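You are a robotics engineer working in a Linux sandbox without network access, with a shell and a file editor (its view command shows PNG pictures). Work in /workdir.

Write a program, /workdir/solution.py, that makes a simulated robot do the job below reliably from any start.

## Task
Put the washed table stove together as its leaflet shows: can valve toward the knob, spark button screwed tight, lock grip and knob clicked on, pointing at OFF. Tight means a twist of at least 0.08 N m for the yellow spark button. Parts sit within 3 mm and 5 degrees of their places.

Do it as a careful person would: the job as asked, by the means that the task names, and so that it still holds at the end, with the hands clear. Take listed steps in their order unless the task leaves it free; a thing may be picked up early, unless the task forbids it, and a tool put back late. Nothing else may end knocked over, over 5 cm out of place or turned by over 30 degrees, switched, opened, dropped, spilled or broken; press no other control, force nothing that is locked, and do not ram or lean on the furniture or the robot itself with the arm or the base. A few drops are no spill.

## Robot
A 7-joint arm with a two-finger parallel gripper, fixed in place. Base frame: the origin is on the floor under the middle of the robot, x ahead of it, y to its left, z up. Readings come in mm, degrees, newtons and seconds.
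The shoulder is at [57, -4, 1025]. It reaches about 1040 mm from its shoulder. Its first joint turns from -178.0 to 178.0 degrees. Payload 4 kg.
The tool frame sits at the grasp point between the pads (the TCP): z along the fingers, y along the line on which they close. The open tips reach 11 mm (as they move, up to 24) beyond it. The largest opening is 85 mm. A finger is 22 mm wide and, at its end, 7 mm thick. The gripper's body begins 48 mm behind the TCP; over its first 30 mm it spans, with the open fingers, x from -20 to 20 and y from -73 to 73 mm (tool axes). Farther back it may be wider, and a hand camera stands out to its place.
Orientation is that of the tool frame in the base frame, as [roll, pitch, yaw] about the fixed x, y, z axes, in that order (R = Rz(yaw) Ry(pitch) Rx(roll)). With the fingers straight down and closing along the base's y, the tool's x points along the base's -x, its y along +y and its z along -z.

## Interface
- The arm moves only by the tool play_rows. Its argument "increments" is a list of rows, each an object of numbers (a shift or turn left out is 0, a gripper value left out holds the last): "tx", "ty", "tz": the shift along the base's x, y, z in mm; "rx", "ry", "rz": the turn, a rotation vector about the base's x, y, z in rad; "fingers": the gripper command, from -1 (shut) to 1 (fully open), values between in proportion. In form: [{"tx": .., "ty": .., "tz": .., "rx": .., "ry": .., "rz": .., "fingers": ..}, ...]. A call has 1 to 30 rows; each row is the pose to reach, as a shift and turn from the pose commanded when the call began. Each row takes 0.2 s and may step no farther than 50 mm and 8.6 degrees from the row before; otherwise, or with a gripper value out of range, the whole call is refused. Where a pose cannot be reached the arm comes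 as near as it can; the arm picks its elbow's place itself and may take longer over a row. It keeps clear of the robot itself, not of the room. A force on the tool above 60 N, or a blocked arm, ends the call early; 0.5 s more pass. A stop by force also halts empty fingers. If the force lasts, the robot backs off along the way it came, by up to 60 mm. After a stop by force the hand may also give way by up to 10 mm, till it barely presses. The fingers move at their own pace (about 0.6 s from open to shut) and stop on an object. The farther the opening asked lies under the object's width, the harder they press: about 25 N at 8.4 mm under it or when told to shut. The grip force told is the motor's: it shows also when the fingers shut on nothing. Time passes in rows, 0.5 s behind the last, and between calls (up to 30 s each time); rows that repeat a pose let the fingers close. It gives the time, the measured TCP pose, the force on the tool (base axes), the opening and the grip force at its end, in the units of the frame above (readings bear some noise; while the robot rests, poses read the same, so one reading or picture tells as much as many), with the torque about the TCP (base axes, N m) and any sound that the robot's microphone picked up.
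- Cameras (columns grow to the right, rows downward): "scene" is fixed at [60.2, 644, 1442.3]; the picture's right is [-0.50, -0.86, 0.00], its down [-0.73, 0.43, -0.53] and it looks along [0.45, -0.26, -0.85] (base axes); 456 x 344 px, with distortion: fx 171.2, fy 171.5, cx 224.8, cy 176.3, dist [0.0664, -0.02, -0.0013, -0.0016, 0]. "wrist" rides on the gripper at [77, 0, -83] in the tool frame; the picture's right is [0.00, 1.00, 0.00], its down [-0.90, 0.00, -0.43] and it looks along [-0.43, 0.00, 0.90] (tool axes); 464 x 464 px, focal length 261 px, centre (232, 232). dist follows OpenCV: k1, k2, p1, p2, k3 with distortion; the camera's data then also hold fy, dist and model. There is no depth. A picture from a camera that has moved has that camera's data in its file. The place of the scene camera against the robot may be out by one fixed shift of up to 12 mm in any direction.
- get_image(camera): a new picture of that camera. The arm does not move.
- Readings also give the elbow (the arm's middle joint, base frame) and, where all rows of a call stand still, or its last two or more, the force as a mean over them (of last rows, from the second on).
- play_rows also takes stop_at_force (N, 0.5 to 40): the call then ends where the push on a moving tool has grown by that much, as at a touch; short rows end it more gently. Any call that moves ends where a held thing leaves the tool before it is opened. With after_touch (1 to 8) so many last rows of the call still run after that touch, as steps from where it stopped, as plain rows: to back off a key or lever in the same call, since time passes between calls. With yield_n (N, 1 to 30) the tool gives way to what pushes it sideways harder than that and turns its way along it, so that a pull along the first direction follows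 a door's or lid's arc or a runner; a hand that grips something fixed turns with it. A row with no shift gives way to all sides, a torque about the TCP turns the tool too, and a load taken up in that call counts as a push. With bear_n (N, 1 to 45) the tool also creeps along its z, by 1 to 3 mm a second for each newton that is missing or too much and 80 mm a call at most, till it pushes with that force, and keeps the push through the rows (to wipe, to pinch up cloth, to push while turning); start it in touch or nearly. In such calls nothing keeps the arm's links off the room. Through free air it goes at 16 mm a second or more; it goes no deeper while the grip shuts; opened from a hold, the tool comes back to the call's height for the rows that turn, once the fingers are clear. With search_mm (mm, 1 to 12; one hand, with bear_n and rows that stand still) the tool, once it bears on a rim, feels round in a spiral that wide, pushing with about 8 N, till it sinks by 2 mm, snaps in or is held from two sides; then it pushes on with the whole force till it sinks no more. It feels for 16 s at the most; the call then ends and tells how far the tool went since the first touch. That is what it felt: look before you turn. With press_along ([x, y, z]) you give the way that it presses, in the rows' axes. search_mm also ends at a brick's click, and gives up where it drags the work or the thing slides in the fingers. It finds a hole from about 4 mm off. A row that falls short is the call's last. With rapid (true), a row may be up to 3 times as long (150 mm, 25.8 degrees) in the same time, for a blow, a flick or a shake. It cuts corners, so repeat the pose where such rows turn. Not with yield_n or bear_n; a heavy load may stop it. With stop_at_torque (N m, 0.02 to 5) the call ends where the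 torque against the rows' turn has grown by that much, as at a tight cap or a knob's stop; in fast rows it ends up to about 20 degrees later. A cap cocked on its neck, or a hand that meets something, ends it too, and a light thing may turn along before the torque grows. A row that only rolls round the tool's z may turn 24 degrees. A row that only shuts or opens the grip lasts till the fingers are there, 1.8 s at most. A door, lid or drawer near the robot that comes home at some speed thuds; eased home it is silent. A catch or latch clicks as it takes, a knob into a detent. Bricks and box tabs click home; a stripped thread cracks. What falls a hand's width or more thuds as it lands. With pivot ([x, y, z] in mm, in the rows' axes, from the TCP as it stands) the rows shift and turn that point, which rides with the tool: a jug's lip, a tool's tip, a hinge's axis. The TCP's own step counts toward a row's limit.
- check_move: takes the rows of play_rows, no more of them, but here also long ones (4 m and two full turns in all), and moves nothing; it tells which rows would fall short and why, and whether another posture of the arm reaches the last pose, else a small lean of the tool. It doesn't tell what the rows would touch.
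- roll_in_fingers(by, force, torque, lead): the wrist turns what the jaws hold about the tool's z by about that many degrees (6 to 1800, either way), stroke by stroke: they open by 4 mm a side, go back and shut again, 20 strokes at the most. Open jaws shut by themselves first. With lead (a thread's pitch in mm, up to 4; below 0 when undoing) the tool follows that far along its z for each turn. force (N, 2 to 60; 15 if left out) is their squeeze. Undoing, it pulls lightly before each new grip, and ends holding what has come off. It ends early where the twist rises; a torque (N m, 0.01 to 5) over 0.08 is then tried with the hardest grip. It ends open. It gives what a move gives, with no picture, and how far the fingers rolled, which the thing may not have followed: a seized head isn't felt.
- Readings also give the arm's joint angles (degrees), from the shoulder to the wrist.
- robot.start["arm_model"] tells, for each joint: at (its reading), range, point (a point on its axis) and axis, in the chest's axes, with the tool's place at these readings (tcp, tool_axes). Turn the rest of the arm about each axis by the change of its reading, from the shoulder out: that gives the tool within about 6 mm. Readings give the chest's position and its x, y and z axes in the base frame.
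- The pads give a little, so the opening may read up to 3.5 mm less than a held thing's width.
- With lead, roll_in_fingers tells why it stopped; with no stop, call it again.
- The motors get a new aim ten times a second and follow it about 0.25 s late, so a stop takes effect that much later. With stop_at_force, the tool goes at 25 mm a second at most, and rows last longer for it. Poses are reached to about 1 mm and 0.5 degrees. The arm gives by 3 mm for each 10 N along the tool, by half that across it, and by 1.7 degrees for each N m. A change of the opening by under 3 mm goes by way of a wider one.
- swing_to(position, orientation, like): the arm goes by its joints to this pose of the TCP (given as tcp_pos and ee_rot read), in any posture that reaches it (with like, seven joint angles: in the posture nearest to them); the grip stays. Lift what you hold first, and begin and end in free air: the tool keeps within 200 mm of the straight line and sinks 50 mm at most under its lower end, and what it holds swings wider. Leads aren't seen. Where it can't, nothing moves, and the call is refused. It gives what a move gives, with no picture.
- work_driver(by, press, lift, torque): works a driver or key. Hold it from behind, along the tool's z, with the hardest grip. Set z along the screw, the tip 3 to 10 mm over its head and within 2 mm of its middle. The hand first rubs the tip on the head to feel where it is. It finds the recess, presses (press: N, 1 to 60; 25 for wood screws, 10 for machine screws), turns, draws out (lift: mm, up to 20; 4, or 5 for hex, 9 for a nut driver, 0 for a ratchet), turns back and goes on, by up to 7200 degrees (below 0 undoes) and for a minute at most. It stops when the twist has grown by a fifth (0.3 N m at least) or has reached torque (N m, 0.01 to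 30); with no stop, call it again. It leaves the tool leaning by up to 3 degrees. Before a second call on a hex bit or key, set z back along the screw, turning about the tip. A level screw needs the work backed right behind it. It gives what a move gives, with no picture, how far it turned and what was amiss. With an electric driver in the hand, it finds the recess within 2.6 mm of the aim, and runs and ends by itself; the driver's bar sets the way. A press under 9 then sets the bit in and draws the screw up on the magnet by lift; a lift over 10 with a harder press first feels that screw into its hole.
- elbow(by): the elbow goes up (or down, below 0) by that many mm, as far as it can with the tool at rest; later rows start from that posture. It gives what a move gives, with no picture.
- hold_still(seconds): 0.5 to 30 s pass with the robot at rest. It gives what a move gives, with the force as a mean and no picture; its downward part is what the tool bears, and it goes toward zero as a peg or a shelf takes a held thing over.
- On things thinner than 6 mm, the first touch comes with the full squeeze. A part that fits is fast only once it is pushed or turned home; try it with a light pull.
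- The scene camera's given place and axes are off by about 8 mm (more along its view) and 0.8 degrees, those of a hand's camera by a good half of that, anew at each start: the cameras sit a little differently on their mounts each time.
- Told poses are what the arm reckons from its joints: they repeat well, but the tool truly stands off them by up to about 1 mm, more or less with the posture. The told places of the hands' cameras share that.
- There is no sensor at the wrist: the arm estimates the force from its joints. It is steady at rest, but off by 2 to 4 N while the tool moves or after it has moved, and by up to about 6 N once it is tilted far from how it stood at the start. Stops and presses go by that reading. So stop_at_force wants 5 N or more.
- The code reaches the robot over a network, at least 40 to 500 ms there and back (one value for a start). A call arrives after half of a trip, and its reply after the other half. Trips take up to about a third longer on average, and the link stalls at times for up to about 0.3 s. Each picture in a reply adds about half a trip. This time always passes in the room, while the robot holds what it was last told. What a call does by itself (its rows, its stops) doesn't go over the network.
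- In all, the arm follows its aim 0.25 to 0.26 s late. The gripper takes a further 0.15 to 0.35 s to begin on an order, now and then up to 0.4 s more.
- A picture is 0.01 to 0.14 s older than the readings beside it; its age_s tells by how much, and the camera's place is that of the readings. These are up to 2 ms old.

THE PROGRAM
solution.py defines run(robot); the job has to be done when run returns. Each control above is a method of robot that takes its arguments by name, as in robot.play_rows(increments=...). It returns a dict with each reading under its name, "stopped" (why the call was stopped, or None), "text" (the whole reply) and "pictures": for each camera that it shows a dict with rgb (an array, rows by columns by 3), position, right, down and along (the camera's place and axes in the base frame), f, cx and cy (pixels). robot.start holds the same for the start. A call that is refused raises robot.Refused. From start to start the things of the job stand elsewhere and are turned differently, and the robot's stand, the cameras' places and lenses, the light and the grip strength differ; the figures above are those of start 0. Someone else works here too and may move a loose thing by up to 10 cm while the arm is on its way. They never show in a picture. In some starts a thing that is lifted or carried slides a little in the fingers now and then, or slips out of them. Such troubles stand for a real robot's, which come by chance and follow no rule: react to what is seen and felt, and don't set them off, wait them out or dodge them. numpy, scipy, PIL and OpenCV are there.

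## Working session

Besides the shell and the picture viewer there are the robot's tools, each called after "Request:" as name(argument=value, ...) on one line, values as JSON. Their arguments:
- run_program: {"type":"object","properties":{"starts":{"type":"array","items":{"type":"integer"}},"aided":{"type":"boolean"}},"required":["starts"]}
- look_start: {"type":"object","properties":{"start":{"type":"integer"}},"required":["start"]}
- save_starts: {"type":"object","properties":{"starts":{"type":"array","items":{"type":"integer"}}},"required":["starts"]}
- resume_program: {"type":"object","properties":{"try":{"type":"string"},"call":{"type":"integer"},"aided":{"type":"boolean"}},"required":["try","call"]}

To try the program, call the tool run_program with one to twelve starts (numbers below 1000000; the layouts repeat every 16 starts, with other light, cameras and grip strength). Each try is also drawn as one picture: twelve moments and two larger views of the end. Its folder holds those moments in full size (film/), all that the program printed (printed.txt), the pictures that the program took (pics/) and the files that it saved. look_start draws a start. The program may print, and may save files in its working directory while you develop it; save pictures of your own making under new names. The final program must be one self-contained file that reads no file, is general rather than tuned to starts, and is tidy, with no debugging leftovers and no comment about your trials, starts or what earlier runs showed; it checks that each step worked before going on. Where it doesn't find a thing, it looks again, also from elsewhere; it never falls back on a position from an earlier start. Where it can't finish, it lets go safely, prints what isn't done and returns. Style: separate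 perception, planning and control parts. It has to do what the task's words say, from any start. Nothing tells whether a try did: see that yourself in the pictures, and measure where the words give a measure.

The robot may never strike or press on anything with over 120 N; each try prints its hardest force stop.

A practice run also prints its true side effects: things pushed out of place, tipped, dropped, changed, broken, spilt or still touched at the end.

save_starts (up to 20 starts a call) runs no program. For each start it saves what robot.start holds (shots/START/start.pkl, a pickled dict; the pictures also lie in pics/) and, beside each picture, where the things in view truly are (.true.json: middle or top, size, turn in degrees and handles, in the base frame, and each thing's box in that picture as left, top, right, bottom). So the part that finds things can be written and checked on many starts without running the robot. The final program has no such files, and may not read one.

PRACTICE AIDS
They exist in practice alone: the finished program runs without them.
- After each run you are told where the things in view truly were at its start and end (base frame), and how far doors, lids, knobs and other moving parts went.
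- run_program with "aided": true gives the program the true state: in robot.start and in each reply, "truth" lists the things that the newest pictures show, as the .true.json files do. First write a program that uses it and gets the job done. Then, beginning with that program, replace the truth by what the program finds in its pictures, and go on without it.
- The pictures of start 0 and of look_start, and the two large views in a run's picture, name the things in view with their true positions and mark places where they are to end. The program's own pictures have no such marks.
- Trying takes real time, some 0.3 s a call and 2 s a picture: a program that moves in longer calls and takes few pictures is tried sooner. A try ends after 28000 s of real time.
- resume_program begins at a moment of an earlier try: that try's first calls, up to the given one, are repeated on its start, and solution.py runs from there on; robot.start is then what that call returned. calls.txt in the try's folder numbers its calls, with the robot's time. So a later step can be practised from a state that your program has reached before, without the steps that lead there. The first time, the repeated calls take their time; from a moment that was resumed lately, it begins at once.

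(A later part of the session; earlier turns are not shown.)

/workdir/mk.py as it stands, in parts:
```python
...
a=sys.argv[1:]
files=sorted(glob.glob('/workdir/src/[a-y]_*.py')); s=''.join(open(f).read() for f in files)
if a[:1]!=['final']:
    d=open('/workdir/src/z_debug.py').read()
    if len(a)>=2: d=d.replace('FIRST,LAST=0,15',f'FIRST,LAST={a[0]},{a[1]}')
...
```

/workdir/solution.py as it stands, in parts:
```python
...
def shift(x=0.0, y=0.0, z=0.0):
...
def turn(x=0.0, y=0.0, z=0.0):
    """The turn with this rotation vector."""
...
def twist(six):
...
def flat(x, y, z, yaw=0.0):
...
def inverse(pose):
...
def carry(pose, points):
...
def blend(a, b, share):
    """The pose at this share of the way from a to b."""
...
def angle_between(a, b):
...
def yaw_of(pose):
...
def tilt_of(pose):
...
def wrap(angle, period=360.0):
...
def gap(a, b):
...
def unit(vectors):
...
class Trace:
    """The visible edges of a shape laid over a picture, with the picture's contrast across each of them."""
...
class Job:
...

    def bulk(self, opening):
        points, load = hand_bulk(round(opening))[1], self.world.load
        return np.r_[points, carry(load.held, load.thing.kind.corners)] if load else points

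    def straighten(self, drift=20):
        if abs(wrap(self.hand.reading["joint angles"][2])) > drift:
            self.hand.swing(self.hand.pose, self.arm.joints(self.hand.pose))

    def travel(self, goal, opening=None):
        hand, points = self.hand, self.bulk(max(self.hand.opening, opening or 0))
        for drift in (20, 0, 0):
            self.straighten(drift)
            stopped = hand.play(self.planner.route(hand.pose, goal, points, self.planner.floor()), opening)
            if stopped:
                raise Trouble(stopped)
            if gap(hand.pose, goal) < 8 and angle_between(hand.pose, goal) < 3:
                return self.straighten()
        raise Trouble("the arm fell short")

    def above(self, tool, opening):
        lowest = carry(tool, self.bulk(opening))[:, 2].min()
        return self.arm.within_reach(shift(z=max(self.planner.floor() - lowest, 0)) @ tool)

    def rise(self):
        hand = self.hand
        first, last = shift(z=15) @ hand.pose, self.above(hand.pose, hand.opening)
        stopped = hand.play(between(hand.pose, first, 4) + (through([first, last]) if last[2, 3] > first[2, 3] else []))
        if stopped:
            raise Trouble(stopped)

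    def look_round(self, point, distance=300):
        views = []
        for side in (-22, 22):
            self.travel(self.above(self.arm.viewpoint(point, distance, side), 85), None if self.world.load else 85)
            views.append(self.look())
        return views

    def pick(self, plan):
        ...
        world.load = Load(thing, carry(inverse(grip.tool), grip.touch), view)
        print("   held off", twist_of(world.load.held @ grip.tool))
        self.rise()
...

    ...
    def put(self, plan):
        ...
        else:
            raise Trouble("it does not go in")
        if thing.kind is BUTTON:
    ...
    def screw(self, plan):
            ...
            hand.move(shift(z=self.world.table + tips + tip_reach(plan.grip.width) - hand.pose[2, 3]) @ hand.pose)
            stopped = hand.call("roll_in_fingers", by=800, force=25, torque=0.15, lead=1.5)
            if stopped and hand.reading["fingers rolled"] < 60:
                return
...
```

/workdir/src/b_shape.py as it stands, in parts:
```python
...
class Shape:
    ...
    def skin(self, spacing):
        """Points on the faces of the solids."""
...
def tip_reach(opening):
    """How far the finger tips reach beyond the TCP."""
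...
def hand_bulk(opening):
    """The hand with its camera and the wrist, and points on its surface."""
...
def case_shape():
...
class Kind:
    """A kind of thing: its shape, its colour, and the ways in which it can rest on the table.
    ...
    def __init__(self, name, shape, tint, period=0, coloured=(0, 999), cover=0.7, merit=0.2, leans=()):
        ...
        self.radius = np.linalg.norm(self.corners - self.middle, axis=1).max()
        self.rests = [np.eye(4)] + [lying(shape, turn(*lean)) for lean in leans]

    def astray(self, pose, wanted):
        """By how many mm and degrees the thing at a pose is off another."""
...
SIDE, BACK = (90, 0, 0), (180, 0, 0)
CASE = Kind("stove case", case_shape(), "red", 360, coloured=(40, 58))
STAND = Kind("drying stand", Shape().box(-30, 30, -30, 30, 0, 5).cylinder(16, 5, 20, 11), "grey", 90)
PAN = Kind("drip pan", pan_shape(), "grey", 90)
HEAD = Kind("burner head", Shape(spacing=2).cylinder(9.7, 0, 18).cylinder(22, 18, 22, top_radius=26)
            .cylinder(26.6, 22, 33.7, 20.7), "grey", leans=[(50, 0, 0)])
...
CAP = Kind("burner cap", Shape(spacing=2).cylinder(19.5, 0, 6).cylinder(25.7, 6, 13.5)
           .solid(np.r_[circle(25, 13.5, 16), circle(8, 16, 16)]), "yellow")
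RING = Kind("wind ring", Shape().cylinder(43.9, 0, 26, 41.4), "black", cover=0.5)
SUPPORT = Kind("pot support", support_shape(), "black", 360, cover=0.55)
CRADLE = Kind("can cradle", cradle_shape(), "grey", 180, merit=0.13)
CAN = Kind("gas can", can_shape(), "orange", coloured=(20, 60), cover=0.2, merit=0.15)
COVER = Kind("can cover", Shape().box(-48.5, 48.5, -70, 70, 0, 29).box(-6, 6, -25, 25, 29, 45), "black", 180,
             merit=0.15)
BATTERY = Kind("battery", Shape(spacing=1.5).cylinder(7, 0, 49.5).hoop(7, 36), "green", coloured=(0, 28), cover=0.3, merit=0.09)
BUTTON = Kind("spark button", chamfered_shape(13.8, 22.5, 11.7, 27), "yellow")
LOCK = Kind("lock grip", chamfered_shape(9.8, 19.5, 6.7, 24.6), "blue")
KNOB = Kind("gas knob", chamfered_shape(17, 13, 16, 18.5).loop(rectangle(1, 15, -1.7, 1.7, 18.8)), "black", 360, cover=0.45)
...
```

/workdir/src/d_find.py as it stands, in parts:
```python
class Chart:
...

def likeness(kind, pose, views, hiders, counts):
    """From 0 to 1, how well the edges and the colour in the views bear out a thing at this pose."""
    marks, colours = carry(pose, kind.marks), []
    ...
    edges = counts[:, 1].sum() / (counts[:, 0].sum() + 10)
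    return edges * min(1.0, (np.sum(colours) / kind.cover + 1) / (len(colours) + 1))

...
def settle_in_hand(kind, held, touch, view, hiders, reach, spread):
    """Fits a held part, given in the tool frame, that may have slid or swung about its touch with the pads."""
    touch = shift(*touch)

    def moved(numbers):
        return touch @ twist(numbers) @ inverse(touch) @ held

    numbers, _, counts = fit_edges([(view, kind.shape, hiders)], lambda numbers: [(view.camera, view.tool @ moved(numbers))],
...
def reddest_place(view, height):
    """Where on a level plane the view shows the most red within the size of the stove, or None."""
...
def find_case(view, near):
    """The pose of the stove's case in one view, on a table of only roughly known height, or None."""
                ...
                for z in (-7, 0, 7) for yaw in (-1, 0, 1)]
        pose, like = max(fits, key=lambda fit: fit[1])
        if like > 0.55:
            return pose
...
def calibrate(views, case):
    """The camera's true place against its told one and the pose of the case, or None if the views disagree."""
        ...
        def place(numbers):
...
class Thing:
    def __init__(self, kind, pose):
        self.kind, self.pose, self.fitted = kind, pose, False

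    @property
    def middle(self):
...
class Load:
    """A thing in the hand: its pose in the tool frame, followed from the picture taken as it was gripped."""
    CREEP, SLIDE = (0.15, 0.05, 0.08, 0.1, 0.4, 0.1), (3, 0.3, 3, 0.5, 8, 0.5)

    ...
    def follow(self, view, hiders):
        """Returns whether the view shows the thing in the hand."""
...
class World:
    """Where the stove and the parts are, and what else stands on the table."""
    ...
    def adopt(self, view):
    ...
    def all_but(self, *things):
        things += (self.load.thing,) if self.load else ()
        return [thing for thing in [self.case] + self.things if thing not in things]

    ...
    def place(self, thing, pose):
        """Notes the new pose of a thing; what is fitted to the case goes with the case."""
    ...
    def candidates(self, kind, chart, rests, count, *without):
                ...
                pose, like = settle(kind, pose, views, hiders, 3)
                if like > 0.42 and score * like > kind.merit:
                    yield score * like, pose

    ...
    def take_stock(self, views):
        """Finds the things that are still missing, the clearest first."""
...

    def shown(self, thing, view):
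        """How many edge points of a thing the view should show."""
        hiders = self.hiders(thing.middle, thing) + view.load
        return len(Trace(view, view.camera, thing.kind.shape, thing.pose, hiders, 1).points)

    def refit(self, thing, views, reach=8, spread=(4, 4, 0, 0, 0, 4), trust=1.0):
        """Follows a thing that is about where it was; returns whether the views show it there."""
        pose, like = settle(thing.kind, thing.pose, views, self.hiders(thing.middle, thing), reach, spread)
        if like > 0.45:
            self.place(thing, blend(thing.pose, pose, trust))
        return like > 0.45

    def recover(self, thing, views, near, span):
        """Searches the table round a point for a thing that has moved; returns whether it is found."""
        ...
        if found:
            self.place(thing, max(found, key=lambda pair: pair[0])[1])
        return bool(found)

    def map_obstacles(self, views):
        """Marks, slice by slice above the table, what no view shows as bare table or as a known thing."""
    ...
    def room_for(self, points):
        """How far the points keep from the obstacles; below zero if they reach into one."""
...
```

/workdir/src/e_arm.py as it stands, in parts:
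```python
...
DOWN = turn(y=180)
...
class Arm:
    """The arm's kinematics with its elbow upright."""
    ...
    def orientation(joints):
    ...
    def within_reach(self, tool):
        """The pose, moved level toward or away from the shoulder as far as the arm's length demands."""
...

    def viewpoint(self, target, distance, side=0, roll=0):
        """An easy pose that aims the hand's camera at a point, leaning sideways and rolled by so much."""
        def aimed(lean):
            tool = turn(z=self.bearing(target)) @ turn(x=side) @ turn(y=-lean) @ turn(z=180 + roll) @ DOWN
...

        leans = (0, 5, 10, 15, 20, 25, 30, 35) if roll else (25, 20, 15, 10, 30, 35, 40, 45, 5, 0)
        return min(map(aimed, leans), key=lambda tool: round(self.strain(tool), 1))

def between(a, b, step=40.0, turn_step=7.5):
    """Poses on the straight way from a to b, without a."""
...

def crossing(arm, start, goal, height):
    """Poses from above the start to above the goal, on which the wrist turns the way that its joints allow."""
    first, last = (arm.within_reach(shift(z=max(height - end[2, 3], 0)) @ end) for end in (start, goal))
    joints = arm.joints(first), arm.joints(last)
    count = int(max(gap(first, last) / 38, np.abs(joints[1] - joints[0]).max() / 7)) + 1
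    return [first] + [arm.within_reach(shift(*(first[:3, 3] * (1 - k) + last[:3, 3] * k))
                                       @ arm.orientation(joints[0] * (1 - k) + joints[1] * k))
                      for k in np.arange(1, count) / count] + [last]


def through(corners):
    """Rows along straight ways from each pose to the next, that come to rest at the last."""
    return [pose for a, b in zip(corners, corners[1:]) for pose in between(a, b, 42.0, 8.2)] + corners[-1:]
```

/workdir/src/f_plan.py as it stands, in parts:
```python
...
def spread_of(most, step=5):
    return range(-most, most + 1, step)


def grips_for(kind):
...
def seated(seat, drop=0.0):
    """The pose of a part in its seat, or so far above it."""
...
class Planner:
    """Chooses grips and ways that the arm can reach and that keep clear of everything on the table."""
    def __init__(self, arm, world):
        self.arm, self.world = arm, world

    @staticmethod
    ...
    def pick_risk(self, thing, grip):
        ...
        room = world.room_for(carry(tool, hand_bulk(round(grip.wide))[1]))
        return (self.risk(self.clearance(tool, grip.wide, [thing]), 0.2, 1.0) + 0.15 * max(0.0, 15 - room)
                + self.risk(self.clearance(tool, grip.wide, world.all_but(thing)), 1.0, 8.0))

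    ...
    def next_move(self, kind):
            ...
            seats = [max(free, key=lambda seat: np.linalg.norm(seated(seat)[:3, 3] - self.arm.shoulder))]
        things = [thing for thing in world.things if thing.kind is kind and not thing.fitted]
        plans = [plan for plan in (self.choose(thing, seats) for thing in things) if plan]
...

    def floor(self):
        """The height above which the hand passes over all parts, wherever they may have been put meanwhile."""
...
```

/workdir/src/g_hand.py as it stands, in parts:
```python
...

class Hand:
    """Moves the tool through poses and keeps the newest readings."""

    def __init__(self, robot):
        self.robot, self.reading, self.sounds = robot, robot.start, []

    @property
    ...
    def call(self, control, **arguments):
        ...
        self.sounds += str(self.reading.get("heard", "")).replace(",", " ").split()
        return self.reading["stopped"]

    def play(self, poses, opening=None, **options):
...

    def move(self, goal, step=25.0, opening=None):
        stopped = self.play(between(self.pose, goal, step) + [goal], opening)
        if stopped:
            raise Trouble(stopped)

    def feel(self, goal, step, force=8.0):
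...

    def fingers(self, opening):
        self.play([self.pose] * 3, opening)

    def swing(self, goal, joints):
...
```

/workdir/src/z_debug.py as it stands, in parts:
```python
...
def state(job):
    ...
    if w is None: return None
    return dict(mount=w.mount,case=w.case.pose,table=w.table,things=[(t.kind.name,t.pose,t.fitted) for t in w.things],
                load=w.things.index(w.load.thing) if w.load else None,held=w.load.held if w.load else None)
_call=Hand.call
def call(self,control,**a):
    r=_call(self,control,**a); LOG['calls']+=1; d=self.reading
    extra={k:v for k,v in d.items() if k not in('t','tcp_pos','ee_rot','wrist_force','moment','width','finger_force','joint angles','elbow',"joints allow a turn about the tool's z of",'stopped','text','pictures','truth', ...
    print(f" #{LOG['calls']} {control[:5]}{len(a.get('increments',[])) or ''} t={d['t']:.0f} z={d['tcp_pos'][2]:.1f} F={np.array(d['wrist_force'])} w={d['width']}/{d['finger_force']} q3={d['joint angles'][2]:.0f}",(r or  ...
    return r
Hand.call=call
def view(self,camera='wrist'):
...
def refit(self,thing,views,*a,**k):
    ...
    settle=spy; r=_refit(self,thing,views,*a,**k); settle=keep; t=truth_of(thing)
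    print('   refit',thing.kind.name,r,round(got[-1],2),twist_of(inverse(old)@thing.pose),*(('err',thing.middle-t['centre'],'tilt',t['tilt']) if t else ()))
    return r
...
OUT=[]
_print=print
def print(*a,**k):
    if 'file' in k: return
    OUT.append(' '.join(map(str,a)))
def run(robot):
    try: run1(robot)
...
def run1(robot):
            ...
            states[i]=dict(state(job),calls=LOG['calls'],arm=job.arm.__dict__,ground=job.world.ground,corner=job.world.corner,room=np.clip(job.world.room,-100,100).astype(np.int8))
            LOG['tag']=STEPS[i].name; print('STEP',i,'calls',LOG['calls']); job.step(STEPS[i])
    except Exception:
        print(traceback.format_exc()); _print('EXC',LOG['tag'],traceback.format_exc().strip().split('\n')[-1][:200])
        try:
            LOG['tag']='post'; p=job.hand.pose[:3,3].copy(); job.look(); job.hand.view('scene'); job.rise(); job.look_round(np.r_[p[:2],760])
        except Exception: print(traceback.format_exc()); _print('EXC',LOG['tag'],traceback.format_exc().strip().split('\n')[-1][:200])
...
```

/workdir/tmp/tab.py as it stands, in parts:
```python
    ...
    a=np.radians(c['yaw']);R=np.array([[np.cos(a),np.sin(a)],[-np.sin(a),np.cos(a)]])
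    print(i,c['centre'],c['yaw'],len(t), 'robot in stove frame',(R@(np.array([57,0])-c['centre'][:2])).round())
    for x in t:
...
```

View /workdir/tmp/v.png

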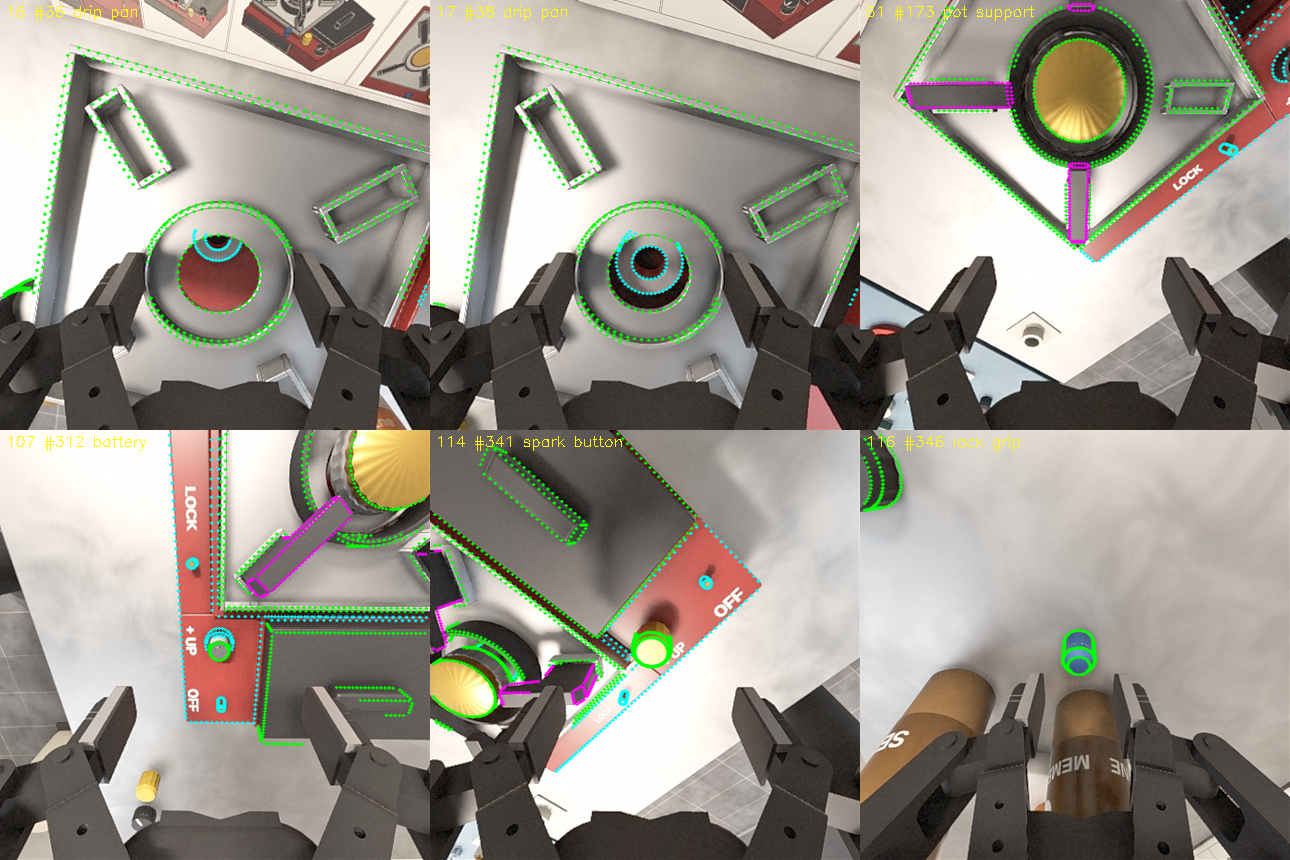

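```bash
cd /workdir && cp -r src tmp/src_ctx3 && python - <<'E'
def sub(p,a,b):
    p='/workdir/src/'+p; s=open(p).read(); assert s.count(a)==1,(p,a,s.count(a)); open(p,'w').write(s.replace(a,b))
# ---- in-hand fit: tight along the line of sight
sub('d_find.py','''    touch = shift(*touch)

    def moved(numbers):
        return touch @ twist(numbers) @ inverse(touch) @ held
''','''    sight = carry(held, kind.middle) - (inverse(view.tool) @ view.camera)[:3, 3]
    touch = shift(*touch) @ turn(y=np.degrees(np.arctan2(sight[0], sight[2])))

    def moved(numbers):
        return touch @ twist(numbers) @ inverse(touch) @ held
''')
sub('d_find.py','''    """Fits a held part, given in the tool frame, that may have slid or swung about its touch with the pads."""''',
'''    """Fits a held part, given in the tool frame, that may have slid or swung about its touch with the pads.

    The spread's z lies along the line of sight, along which a picture tells least.
    """''')
sub('d_find.py','CREEP, SLIDE = (0.15, 0.05, 0.08, 0.1, 0.4, 0.1), (3, 0.3, 3, 0.5, 8, 0.5)','CREEP, SLIDE = (0.15, 0.05, 0.02, 0.1, 0.3, 0.1), (3, 0.3, 2, 0.5, 8, 0.5)')
sub('d_find.py','''        self.kind, self.pose, self.fitted = kind, pose, False
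''','''        self.kind, self.pose, self.fitted, self.lost = kind, pose, False, False
''')
sub('d_find.py','''self.things if thing not in things]''','''self.things if thing not in things and not thing.lost]''')
sub('d_find.py','''    def shown(self, thing, view):
        """How many edge points of a thing the view should show."""
        hiders = self.hiders(thing.middle, thing) + view.load
        return len(Trace(view, view.camera, thing.kind.shape, thing.pose, hiders, 1).points)
''','''    def shown(self, thing, view, step=(0, 0, 0)):
        """How many edge points of a thing the view should show, or would after this step of the hand."""
        back = shift(*np.negative(step))
        hiders = [(shape, back @ pose) for shape, pose in self.hiders(thing.middle, thing)] + view.load
        return len(Trace(view, view.camera, thing.kind.shape, back @ thing.pose, hiders, 1).points)
''')
sub('d_find.py','''            self.place(thing, max(found, key=lambda pair: pair[0])[1])
        return bool(found)''','''            self.place(thing, max(found, key=lambda pair: pair[0])[1])
            thing.lost = False
        return bool(found)''')
sub('d_find.py','''def likeness(kind, pose, views, hiders, counts):
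    """From 0 to 1, how well the edges and the colour in the views bear out a thing at this pose."""''','''def likeness(kind, pose, views, hiders, counts):
    """From 0 to 1, how well the edges in the views bear out a thing at this pose, and how well its colour does."""''')
sub('d_find.py','''    return edges * min(1.0, (np.sum(colours) / kind.cover + 1) / (len(colours) + 1))''','''    return Likeness(edges, min(1.0, (np.sum(colours) / kind.cover + 1) / (len(colours) + 1)))''')
sub('d_find.py','''def likeness(kind''','''class Likeness(namedtuple("Likeness", "edges colour")):
    @property
    def strict(self):
        return self.edges * self.colour

    @property
    def mild(self):
        """The measure for a thing that is expected there: a near lamp or a shadow may take its colour."""
        return self.edges * (0.7 + 0.3 * self.colour)


def likeness(kind''')
sub('d_find.py','''        pose, like = max(fits, key=lambda fit: fit[1])
        if like > 0.55:''','''        pose, like = max(fits, key=lambda fit: fit[1].strict)
        if like.strict > 0.55:''')
sub('d_find.py','''                if like > 0.42 and score * like > kind.merit:
                    yield score * like, pose''','''                if like.strict > 0.42 and score * like.strict > kind.merit:
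                    yield score * like.strict, pose''')
sub('d_find.py','''        if like > 0.45:
            self.place(thing, blend(thing.pose, pose, trust))
        return like > 0.45''','''        if like.mild > 0.45:
            self.place(thing, blend(thing.pose, pose, trust))
        return like.mild > 0.45''')
sub('b_shape.py','''CASE = Kind("stove case", case_shape(), "red", 360, coloured=(40, 58))''','''CASE = Kind("stove case", case_shape(), "red", 360, coloured=(40, 58), cover=0.3, merit=0.08)''')
sub('b_shape.py','''        self.rests = [np.eye(4)]''','''        self.skin = shape.skin(25.0)
        self.rests = [np.eye(4)]''')
# ---- arm
sub('e_arm.py','''    def viewpoint(self, target, distance, side=0, roll=0):
        """An easy pose that aims the hand's camera at a point, leaning sideways and rolled by so much."""
        def aimed(lean):''','''    def viewpoint(self, target, distance, side=0, roll=0, lean=25):
        """An easy pose that aims the hand's camera at a point, leaning sideways, rolled and leaning out by so much."""
        def aimed(lean):''')
sub('e_arm.py','''        leans = (0, 5, 10, 15, 20, 25, 30, 35) if roll else (25, 20, 15, 10, 30, 35, 40, 45, 5, 0)
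''','''        leans = sorted(range(0, 51, 5), key=lambda other: abs(other - lean + 2))
''')
sub('e_arm.py','''def crossing(arm, start, goal, height):
    """Poses from above the start to above the goal, on which the wrist turns the way that its joints allow."""
    first, last = (arm.within_reach(shift(z=max(height - end[2, 3], 0)) @ end) for end in (start, goal))
    joints = arm.joints(first), arm.joints(last)
    count = int(max(gap(first, last) / 38, np.abs(joints[1] - joints[0]).max() / 7)) + 1
    return [first] + [arm.within_reach(shift(*(first[:3, 3] * (1 - k) + last[:3, 3] * k))
                                       @ arm.orientation(joints[0] * (1 - k) + joints[1] * k))
                      for k in np.arange(1, count) / count] + [last]


def through(corners):
    """Rows along straight ways from each pose to the next, that come to rest at the last."""
    return [pose for a, b in zip(corners, corners[1:]) for pose in between(a, b, 42.0, 8.2)] + corners[-1:]''','''def crossing(arm, start, goal, step):
    """Poses on the way from the start to the goal, with both, on which the wrist turns as its joints allow."""
    first, last = arm.joints(start), arm.joints(goal)
    count = int(max(gap(start, goal) / step, np.abs(last - first).max() / 7)) + 1
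    return [shift(*(start[:3, 3] * (1 - k) + goal[:3, 3] * k)) @ arm.orientation(first * (1 - k) + last * k)
            for k in np.arange(count + 1) / count]


def through(corners, step=42.0):
    """Rows along straight ways from each pose to the next, that come to rest at the last."""
    return [pose for a, b in zip(corners, corners[1:]) if gap(a, b) + angle_between(a, b) > 0.05
            for pose in between(a, b, step, 8.2)] + corners[-1:]''')
s=open('/workdir/src/f_plan.py').read(); i=s.index('    def floor(self):')
s=s[:i]+'''    def bulk(self, opening):
        """Points on the hand and its load, in the tool frame."""
        points, load = hand_bulk(round(opening))[1], self.world.load
        return np.r_[points, carry(load.held, load.thing.kind.skin)] if load else points

    def lift(self, tool, opening):
        """By how much the tool has to rise to be clear: with a load of what is near, else of all there is."""
        world, points = self.world, carry(tool, self.bulk(opening))
        lift = world.table + 25 - points[:, 2].min()
        for thing in world.all_but():
            corners = carry(thing.pose, thing.kind.corners)
            low = points[points[:, 2] < corners[:, 2].max() + 15]
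            if world.load and len(low):
                outline = ConvexHull(corners[:, :2]).equations
                low = low[(low[:, :2] @ outline[:, :2].T + outline[:, 2]).max(axis=1) < 35]
            if len(low):
                lift = max(lift, corners[:, 2].max() + 15 - low[:, 2].min())
        return max(lift, 0.0)

    def above(self, tool, opening):
        return self.arm.within_reach(shift(z=self.lift(tool, opening)) @ tool)

    def route(self, start, goal, opening):
        """Rows from the start to the goal that pass over the things and the obstacles on the way."""
        step = 27.0 if self.world.load else 42.0
        level = crossing(self.arm, start, goal, step - 4)
        places = np.array([pose[:2, 3] for pose in level])
        apart, lifts = np.linalg.norm(places[:, None] - places, axis=2), np.zeros(len(level))
        for _ in range(10):
            poses = [self.arm.within_reach(shift(z=lift) @ pose) for lift, pose in zip(lifts, level)]
            short = np.array([max(self.lift(pose, opening), 25 * (self.world.room_for(carry(pose, self.bulk(opening))) < 8))
                              for pose in poses])
            if short.max() < 2:
                break
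            lifts = (lifts + short - 0.6 * np.maximum(apart - 15, 0)).max(axis=1)
        return through([start] + poses + [goal], step + 6)
'''
open('/workdir/src/f_plan.py','w').write(s)
sub('f_plan.py','''        self.arm, self.world = arm, world
''','''        self.arm, self.world, self.failed = arm, world, []
''')
sub('f_plan.py','''        return (self.risk(self.clearance(tool, grip.wide, [thing]), 0.2, 1.0) + 0.15 * max(0.0, 15 - room)
''','''        again = sum(gap(tool, other) < 15 and angle_between(tool, other) < 25 for other in self.failed)
        return (self.risk(self.clearance(tool, grip.wide, [thing]), 0.2, 1.0) + 0.15 * max(0.0, 15 - room) + again
''')
sub('g_hand.py','''class Hand:
    """Moves the tool through poses and keeps the newest readings."""

    def __init__(self, robot):
        self.robot, self.reading, self.sounds = robot, robot.start, []
''','''class Slipped(Trouble):
    """The held part has left the fingers."""


class Hand:
    """Moves the tool through poses and keeps the newest readings."""

    def __init__(self, robot):
        self.robot, self.reading, self.sounds = robot, robot.start, []
        self.held_width = None
''')
sub('g_hand.py','''        return self.reading["stopped"]
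''','''        if self.held_width and ("left the tool" in str(self.reading["stopped"]) or self.opening < self.held_width / 2):
            self.held_width = None
            raise Slipped("it slipped out of the fingers")
        return self.reading["stopped"]
''')
sub('g_hand.py','''    def move(self, goal, step=25.0, opening=None):
        stopped = self.play(between(self.pose, goal, step) + [goal], opening)
        if stopped:
            raise Trouble(stopped)
''','''    def follow(self, poses, opening=None):
        """Plays poses through free air."""
        stopped = self.play(poses, opening)
        if stopped:
            raise Trouble(stopped)

    def move(self, goal, step=25.0):
        self.follow(between(self.pose, goal, step) + [goal])
''')
sub('g_hand.py','''    def fingers(self, opening):
        self.play([self.pose] * 3, opening)
''','''    def open(self, opening):
        self.held_width = None
        self.play([self.pose] * 3, opening)

    def grip(self, width):
        """Shuts the fingers; returns whether they hold something of about this width."""
        self.play([self.pose] * 3, 0)
        self.held_width = self.opening if max(width - 5, 1.0) < self.opening < width + 5 else None
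        return self.held_width is not None
''')
E
cat > src/h_job.py <<'E'


TABLE_GUESS = 740.0
SURVEY = [(220, -20), (470, -20), (470, -210), (220, -210), (-50, -210), (-320, -210), (-320, -20)]
HOPS = [(0, 0), (1.2, 0), (-1.2, 0), (0, 1.1), (0, -1.1), (2.4, 0), (-2.4, 0), (1.2, 1.1), (-1.2, -1.1), (1.2, -1.1),
        (-1.2, 1.1), (0, 2.2), (0, -2.2)]
STEPS = [PAN, HEAD, CAP, RING, SUPPORT, SUPPORT, SUPPORT, SUPPORT, CRADLE, CAN, COVER, BATTERY, BUTTON, LOCK, KNOB]


class Job:
    def __init__(self, robot):
        self.hand, self.arm = Hand(robot), Arm(robot.start)
        self.world = self.planner = None

    # ---- moving about

    def glide(self, goal):
        self.hand.play(through([self.arm.within_reach(pose) for pose in crossing(self.arm, self.hand.pose, goal, 38)]))

    def straighten(self, drift=20):
        if abs(wrap(self.hand.reading["joint angles"][2])) > drift:
            self.hand.swing(self.hand.pose, self.arm.joints(self.hand.pose))

    def travel(self, goal, opening=None):
        """Goes to the lowest clear pose above the goal."""
        hand, widest = self.hand, max(self.hand.opening, opening or 0)
        goal = self.planner.above(goal, widest)
        for drift in (25, 0, 0):
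            self.straighten(drift)
            hand.follow(self.planner.route(hand.pose, goal, widest), opening)
            if gap(hand.pose, goal) < 8 and angle_between(hand.pose, goal) < 3:
                return self.straighten()
        raise Trouble("the arm fell short")

    def rise(self):
        hand = self.hand
        first, last = shift(z=15) @ hand.pose, self.planner.above(hand.pose, hand.opening)
        hand.follow(between(hand.pose, first, 4) + (through([first, last], 25) if last[2, 3] > first[2, 3] else []))

    # ---- looking

    def look(self):
        return self.world.adopt(self.hand.view())

    def look_at_load(self):
        world, view = self.world, self.look()
        world.load.follow(view, world.hiders(self.hand.pose[:3, 3]))
        return world.adopt(view)

    def look_round(self, point, distance=280):
        views = []
        for side, lean in ((-25, 10), (0, 45), (25, 10)):
            self.travel(self.arm.viewpoint(point, distance, side, lean=lean), 85)
            views.append(self.look())
        return views

    def find_stove(self):
        near = reddest_place(self.hand.view("scene"), TABLE_GUESS + 60)
        first = self.arm.viewpoint(near - [0, 0, 60], 370)
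        self.hand.swing(first, self.arm.joints(first))
        views = [self.hand.view()]
        near = reddest_place(views[0], TABLE_GUESS + 60)
        case = find_case(views[0], near - [0, 0, 60])
        for distance, side, roll, lean in ((300, 30, 0, 25), (230, 0, 100, 0), (230, 0, -100, 0), (300, -30, 0, 25)):
            self.glide(self.arm.viewpoint(carry(case, (0, -20, 60)), distance, side, roll, lean))
            views.append(self.hand.view())
        self.world = World(*calibrate(views, case))
        self.planner = Planner(self.arm, self.world)
        return [self.world.adopt(view) for view in views]

    def survey(self):
        views = self.find_stove()
        for x, y in SURVEY:
            self.glide(self.arm.viewpoint(carry(self.world.case.pose, (x, y, 0)), 370))
            views.append(self.look())
        self.world.take_stock(views)
        self.world.map_obstacles(views)

    def look_past_load(self):
        """Views from where the load hides least of the stove."""
        world, start, view, views = self.world, self.hand.pose, self.look(), []
        steps = [np.array([x, y, 110.0]) for x, y in itertools.product(range(-210, 211, 70), repeat=2)]
        steps = sorted((step for step in steps if self.arm.strain(shift(*step) @ start) < 2),
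                       key=lambda step: -world.shown(world.case, view, step))
        while steps and len(views) < 3:
            self.travel(shift(*steps[0]) @ start)
            views.append(self.look_at_load())
            steps = [step for step in steps if np.linalg.norm(step - steps[0]) > 90]
        return views

    def find_stove_again(self):
        world = self.world
        for _ in range(2):
            views = self.look_past_load() if world.load else self.look_round(world.case.middle, 330)
            if world.refit(world.case, views, 5, (1, 1, 0, 0, 0, 0.3)) or world.recover(world.case, views, world.case.middle, 130):
                return
        raise Trouble("the stove is not in sight")

    def review(self, point):
        """Looks afresh at what is round a point, and searches for what is no longer where it was."""
        world, views = self.world, self.look_round(point)
        if sum(world.shown(world.case, view) for view in views) > 300 and not world.refit(world.case, views, 5, (1, 1, 0, 0, 0, 0.3)):
            self.find_stove_again()
        for thing in world.all_but(world.case):
            if not thing.fitted and np.linalg.norm((thing.middle - point)[:2]) < thing.kind.radius + 130:
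                thing.lost = not world.refit(thing, views)
        for thing in sorted((thing for thing in world.things if thing.lost), key=lambda thing: -thing.kind.radius):
            found = world.recover(thing, views, point, 130)
            print("   RECOVER", thing.kind.name, found, thing.middle)

    # ---- handling

    def pick(self, plan):
        hand, world, thing, grip = self.hand, self.world, plan.thing, plan.grip
        self.travel(thing.pose @ grip.tool, grip.wide)
        for height in (12, 6):
            if not world.refit(thing, [self.look()]):
                raise Trouble("it is not where it was")
            tool = thing.pose @ grip.tool
            top = carry(thing.pose, thing.kind.corners)[:, 2].max()
            lowest = carry(tool, (0, 0, tip_reach(grip.wide)))[2] - 11 * np.hypot(*tool[:2, 2])
            hand.move(shift(z=top + height - lowest) @ tool)
        if hand.feel(tool, 4) or not hand.grip(grip.width):
            self.planner.failed.append(tool)
            hand.open(grip.wide)
            raise Trouble("the fingers did not get hold of it")
        view = self.look()
        world.refit(thing, [view], 5, (0.3, 0.3, 0.02, 0.1, 0.1, 0.5))
        world.load = Load(thing, carry(inverse(grip.tool), grip.touch), view)
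        print("   held off", twist_of(world.load.held @ grip.tool))
        self.rise()

    def tool_at(self, seat, height, aside=(0, 0)):
        """The pose that holds the load so far above its seat, and so far along and across the pads."""
        tool = seated(seat, height) @ inverse(self.world.load.held)
        across = unit(tool[:3, 1] * [1, 1, 0])
        return shift(*(aside[0] * np.cross([0, 0, 1], across) + aside[1] * across)) @ tool

    def sight_seat(self, seat, views, anchor):
        """Follows the stove and the bearer of the seat; returns False if the newest view denies the stove's place."""
        world = self.world
        world.place(world.case, anchor)
        shown = [world.shown(world.case, view) for view in views]
        print("   shown", shown)
        if shown[-1] > 30 and not world.refit(world.case, views[-1:], 4, (0.3, 0.3, 0, 0, 0, 0.1), 0.0):
            return False
        if sum(shown) > 150:
            world.refit(world.case, views, 5, (0.3, 0.3, 0, 0, 0, 0.1))
        else:
            world.refit(world.case, views, 0, (0.1, 0.1, 0, 0, 0, 0.03))
        if seat.host is not world.case:
            world.refit(seat.host, views, 3, (0.3, 0.3, 0, 0, 0, 0.2), 0.4)
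        return True

    def approach(self, seat, sure=False):
        """Brings the load right over its seat."""
        self.travel(self.tool_at(seat, seat.entry + 15))
        views, anchor = [], self.world.case.pose
        for height in (seat.entry + 12, seat.entry + 4):
            views.append(self.look_at_load())
            if seat.host and not self.sight_seat(seat, views, anchor) and not sure:
                self.rise()
                self.find_stove_again()
                return self.approach(seat, True)
            self.hand.move(self.tool_at(seat, height))

    def insert(self, plan, hops):
        """Sinks the load into its seat, a little aside each time that it meets a rim; returns whether it is in."""
        hand, load, seat, kind = self.hand, self.world.load, plan.seat, plan.thing.kind
        depth = plan.drop or (-6 if kind in (LOCK, KNOB) else -2)
        for aside in hops:
            if any(aside):
                raised = shift(z=self.tool_at(seat, seat.entry + 8)[2, 3] - hand.pose[2, 3]) @ hand.pose
                hand.play(between(hand.pose, raised, 10) + between(raised, self.tool_at(seat, seat.entry + 4, aside), 2))
            stopped = hand.feel(self.tool_at(seat, depth, aside), 1.5)
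            self.look_at_load()
            short = (carry(hand.pose @ load.held, kind.corners) - carry(seated(seat, plan.drop), kind.corners))[:, 2].max()
            print("   HOP", aside, bool(stopped), twist_of(inverse(seated(seat, plan.drop)) @ hand.pose @ load.held), short.round(1))
            if kind in (LOCK, KNOB):
                if "snap" in hand.sounds:
                    return True
            elif short < (9.0 if kind is BUTTON else 3.5):
                return True
        return False

    def put(self, plan):
        hand, world, seat = self.hand, self.world, plan.seat
        self.approach(seat)
        hand.sounds.clear()
        if not self.insert(plan, HOPS[:5]):
            self.rise()
            self.find_stove_again()
            self.approach(seat, True)
            if not self.insert(plan, HOPS):
                raise Trouble("it does not go in")
        hand.open(plan.grip.loose)
        plan.thing.pose, world.load = seated(seat), None
        if plan.thing.kind is BUTTON and seat.host:
            self.screw(plan)
        self.rise()
        hand.open(85)

    def screw(self, plan):
        hand = self.hand
        tool = plan.thing.pose @ plan.grip.tool
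        for tips in (81, 79.5, 78.5, 78.5, 78.5):
            hand.open(plan.grip.loose + 4)
            tool = flat(*tool[:2, 3], self.world.table + tips + tip_reach(plan.grip.width), yaw_of(hand.pose) + 180) @ DOWN
            hand.move(tool)
            stopped = hand.call("roll_in_fingers", by=800, force=25, torque=0.15, lead=1.5)
            if stopped and hand.reading["fingers rolled"] < 60:
                return
        raise Trouble("it does not get tight")

    def check(self, plan):
        """Sees whether the part sits in its seat."""
        world, thing, seat, views = self.world, plan.thing, plan.seat, [self.look()]
        if not seat.host:
            if not world.refit(thing, views, 6, (2, 2, 0, 0, 0, 3)):
                raise Trouble("it did not stay where it was put")
            return
        for spread in ((0.5, 0.5, 0.15, 0.3, 0.3, 1), (2, 2, 2, 3, 3, 3)):
            world.refit(world.case, views, 5, (0.5, 0.5, 0, 0, 0, 0.2), 0.5)
            thing.pose = seated(seat)
            seen = world.refit(thing, views, 6, spread)
            off, angle = thing.kind.astray(thing.pose, seated(seat))
            print("   rests", seen, twist_of(inverse(seated(seat)) @ thing.pose), round(off, 1), round(angle, 1), self.hand.sounds)
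            if seen and off < 2.7 and angle < 4.0 and "pop" not in self.hand.sounds:
                thing.fitted = True
                return
            if len(views) == 1:
                views += self.look_round(thing.middle, 200)
        raise Trouble("it does not sit in its place")

    def let_go(self):
        """Puts a held part back where it stood, and draws the hand clear."""
        hand, world = self.hand, self.world
        if world.load:
            back = world.load.thing.pose @ inverse(world.load.held)
            self.rise()
            self.travel(back)
            hand.feel(shift(z=-2) @ back, 4)
            hand.open(min(hand.opening + 8, 85))
            world.load = None
        self.rise()

    def step(self, kind):
        world = self.world
        for _ in range(6):
            plan = self.planner.next_move(kind)
            if not plan:
                raise Trouble("no grip reaches it")
            thing = plan.thing
            print("PLAN", kind.name, round(plan.cost, 2), "tilt", round(tilt_of(plan.thing.pose @ plan.grip.tool @ DOWN)),
                  "width", plan.grip.width, "drop", plan.drop, "" if plan.seat.host else "DETOUR")
            try:
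                self.pick(plan)
                self.put(plan)
                self.check(plan)
            except Trouble as trouble:
                print(f"TROUBLE {kind.name}: {trouble}")
                if isinstance(trouble, Slipped):
                    if world.load:
                        thing.pose = self.hand.pose @ world.load.held
                    thing.lost, world.load = True, None
                    print("   at", thing.middle - [0, 0, world.table], "stove frame", carry(inverse(world.case.pose), thing.middle))
                self.let_go()
                self.review(np.r_[thing.middle[:2], world.table + 40])
            if thing.fitted:
                return
        raise Trouble("too many attempts")
E
python - <<'E'
def sub(p,a,b):
    p='/workdir/src/'+p; s=open(p).read(); assert s.count(a)==1,(p,a,s.count(a)); open(p,'w').write(s.replace(a,b))
sub('f_plan.py','''if thing.kind is kind and not thing.fitted]''','''if thing.kind is kind and not thing.fitted and not thing.lost]''')
sub('z_debug.py','''round(got[-1],2),''','''np.round(got[-1],2).tolist(),''')
sub('z_debug.py','''def call(self,control,**a):
    r=_call(self,control,**a); LOG['calls']+=1; d=self.reading
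''','''def call(self,control,**a):
    try: return _call(self,control,**a)
    finally: logcall(self,control,a)
def logcall(self,control,a):
    LOG['calls']+=1; d=self.reading; r=d['stopped']
''')
sub('z_debug.py',''' or '')
    return r
Hand.call''',''' or '')
Hand.call''')
sub('z_debug.py','''job.step(STEPS[i])
''','''
            try: job.step(STEPS[i])
            except Trouble as e:
                print('FAILED',STEPS[i].name,e); _print('FAILED',STEPS[i].name,e)
                print('TRUTH',[(t['name'],t['centre'],t['tilt'],t['yaw']) for t in LOG['truth'] or [] for k,K in KEY.items() if k in t['name'] and K is STEPS[i]])
                if STEPS[i] in (PAN,HEAD): break
''')
sub('z_debug.py',"things=[(t.kind.name,t.pose,t.fitted) for t in w.things],","things=[(t.kind.name,t.pose,t.fitted) for t in w.things],lost=[t.lost for t in w.things],")
sub('z_debug.py','''    OUT.append(' '.join(map(str,a)))''','''    OUT.append(' '.join(map(str,a)))
    if OUT[-1][:7] in ('TROUBLE','   RECO'): _print(OUT[-1][:120])''')
sub('z_debug.py',"job.look_round(np.r_[p[:2],760])","job.look_round(np.r_[p[:2],760])")
E
python mk.py 0 15 && sed -n '/^def run1/,$p' solution.py | head -30
```

```text
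1707 lines
def run1(robot):
    states={}; t0=time.process_time()
    if RESUME:
        s=pickle.loads(zlib.decompress(base64.b64decode(RESUME))); job=Job.__new__(Job); job.hand=Hand(robot); job.arm=Arm.__new__(Arm); job.arm.__dict__.update(s['arm'])
        w=job.world=World(s['mount'],s['case']); w.table=s['table']; w.corner,w.room=s['corner'],s['room'].astype(float); LOG['calls']=s['calls']
        for k,p,f in s['things']: w.things.append(Thing(KINDS[k],p)); w.things[-1].fitted=f
        job.planner=Planner(job.arm,w); w.ground=s['ground'] if 'ground' in s else ConvexHull(np.concatenate([carry(t.pose,t.kind.corners)[:,:2] for t in w.all_but()])).equations
    else: job=Job(robot)
    LOG['job']=job
    try:
        if not RESUME:
            job.survey(); w=job.world
            print('mount',twist_of(w.mount),'case',twist_of(w.case.pose),'missing',[k.name for k in w.missing()])
        for i in range(FIRST,LAST):
            states[i]=dict(state(job),calls=LOG['calls'],arm=job.arm.__dict__,ground=job.world.ground,corner=job.world.corner,room=np.clip(job.world.room,-100,100).astype(np.int8))
            LOG['tag']=STEPS[i].name; print('STEP',i,'calls',LOG['calls']); 
            try: job.step(STEPS[i])
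            except Trouble as e:
                print('FAILED',STEPS[i].name,e); _print('FAILED',STEPS[i].name,e)
                print('TRUTH',[(t['name'],t['centre'],t['tilt'],t['yaw']) for t in LOG['truth'] or [] for k,K in KEY.items() if k in t['name'] and K is STEPS[i]])
                if STEPS[i] in (PAN,HEAD): break
    except Exception:
        print(traceback.format_exc()); _print('EXC',LOG['tag'],traceback.format_exc().strip().split('\n')[-1][:200])
        try:
            LOG['tag']='post'; p=job.hand.pose[:3,3].copy(); job.look(); job.hand.view('scene'); job.rise(); job.look_round(np.r_[p[:2],760])
        except Exception: print(traceback.format_exc()); _print('EXC',LOG['tag'],traceback.format_exc().strip().split('\n')[-1][:200])
    print('cpu',time.process_time()-t0)
    pickle.dump(LOG['shots'],open('shots.pkl','wb')); pickle.dump(states,open('states.pkl','wb'))
```

```bash
cd /workdir/tmp && cat > t11.py <<'E'
from dev import *
import time
for n in range(0,16,2):
    v=survey(n); 
    c=[t for K,t in truths(v) if K is CASE][0]
    for k in (8,):
        w=[x for x in v if 'dist' not in x.__dict__][k if k<len(v) else -1]
        near=reddest_place(w,800); t=time.time(); p=find_case(w,near-[0,0,60])
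        print(n,k,None if p is None else (p[:3,3]-c['centre'],wrap(yaw_of(p)-c['yaw'])),round(time.time()-t,1))
E
OMP_NUM_THREADS=1 timeout 400 python t11.py
```

```text
0 8 (array([  1.74,   4.42, -38.25]), np.float64(-0.44339673121987744)) 6.8
2 8 (array([  3.33,   1.18, -39.86]), np.float64(-0.22040353523567546)) 6.6
4 8 (array([  4.74,   1.85, -41.56]), np.float64(0.44481066706146066)) 6.7
6 8 (array([ -1.33,  -2.57, -35.33]), np.float64(-0.16781785889881462)) 6.8
8 8 (array([ -1.09,   4.69, -33.99]), np.float64(-0.5798054838736846)) 6.9
10 8 (array([  0.43,   1.54, -30.39]), np.float64(-0.407792981859302)) 7.1
12 8 (array([ -3.95,   0.78, -32.38]), np.float64(0.1814053822702988)) 6.5
14 8 (array([  0.51,  -0.85, -30.11]), np.float64(-0.050722979059315776)) 6.5
```

Request:
run_program(starts=[2], aided=true)

```text
start 2: the program ran to its end; ended at 1003 s after 497 calls; force stops 0; side effects: none; picture: runs/017_start2/film.png
truly, at the start (base frame, mm): red stove case middle [341.0, 558.0, 777.0], turned -48.0 degrees; steel drip pan middle [166.0, 752.0, 749.0], turned -49.0 degrees; grey burner head middle [-78.0, 651.0, 757.0], turned 98.0 degrees; brass burner cap middle [196.0, 465.0, 748.0], turned -31.0 degrees; black wind ring middle [30.0, 566.0, 753.0], turned -176.0 degrees; pot support middle [218.0, 360.0, 764.0], turned -126.0 degrees; pot support middle [154.0, 532.0, 764.0], turned 165.0 degrees; pot support middle [288.0, 364.0, 764.0], turned -160.0 degrees; pot support middle [325.0, 254.0, 764.0], turned 53.0 degrees; grey can cradle middle [509.0, 413.0, 754.0], turned -53.0 degrees; orange gas can middle [430.0, 282.0, 805.0], turned -103.0 degrees; black can cover middle [704.0, 389.0, 762.0], turned -77.0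 degrees; green battery middle [484.0, 119.0, 765.0], turned 98.0 degrees; gas knob middle [392.0, 185.0, 749.0], turned 52.0 degrees; blue lock grip middle [506.0, 155.0, 752.0], turned -152.0 degrees; yellow spark button middle [422.0, 127.0, 753.0], turned 123.0 degrees
truly, at the end (base frame, mm): red stove case middle [336.0, 563.0, 777.0], turned -48.0 degrees; steel drip pan middle [310.0, 612.0, 807.0], turned -48.0 degrees; grey burner head middle [311.0, 610.0, 815.0], turned 100.0 degrees; brass burner cap middle [311.0, 610.0, 834.0], turned -29.0 degrees; black wind ring middle [310.0, 611.0, 815.0], turned 80.0 degrees; pot support middle [377.0, 609.0, 826.0], turned -3.0 degrees; pot support middle [131.0, 502.0, 746.0], turned 161.0 degrees; pot support middle [314.0, 679.0, 826.0], turned 87.0 degrees; pot support middle [309.0, 329.0, 764.0], turned 83.0 degrees; black can cover middle [421.0, 515.0, 816.0], turned -48.0 degrees; gas knob middle [362.0, 425.0, 808.0], turned -48.0 degrees; blue lock grip middle [268.0, 499.0, 811.0], turned 118.0 degrees; yellow spark button middle [322.0, 467.0, 812.0], turned 122.0 degrees; stove leaflet middle [540.0, 726.0, 873.0], turned -52.0 degrees; stained membrane filter middle [633.0, 152.0, 816.0], turned -45.0 degrees; stained sediment filter middle [562.0, 81.0, 816.0], turned -45.0 degrees
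TROUBLE pot support: it slipped out of the fingers
FAILED pot support stopped in row 2: the held thing left the tool; the commanded pose is now the measured one
TROUBLE pot support: it does not go in
FAILED pot support it slipped out of the fingers
TROUBLE gas can: the fingers did not get hold of it
   RECOVER pot support True [309.8 329.2 763.7]
   RECOVER pot support False [156.7 533.3 815.1]
```

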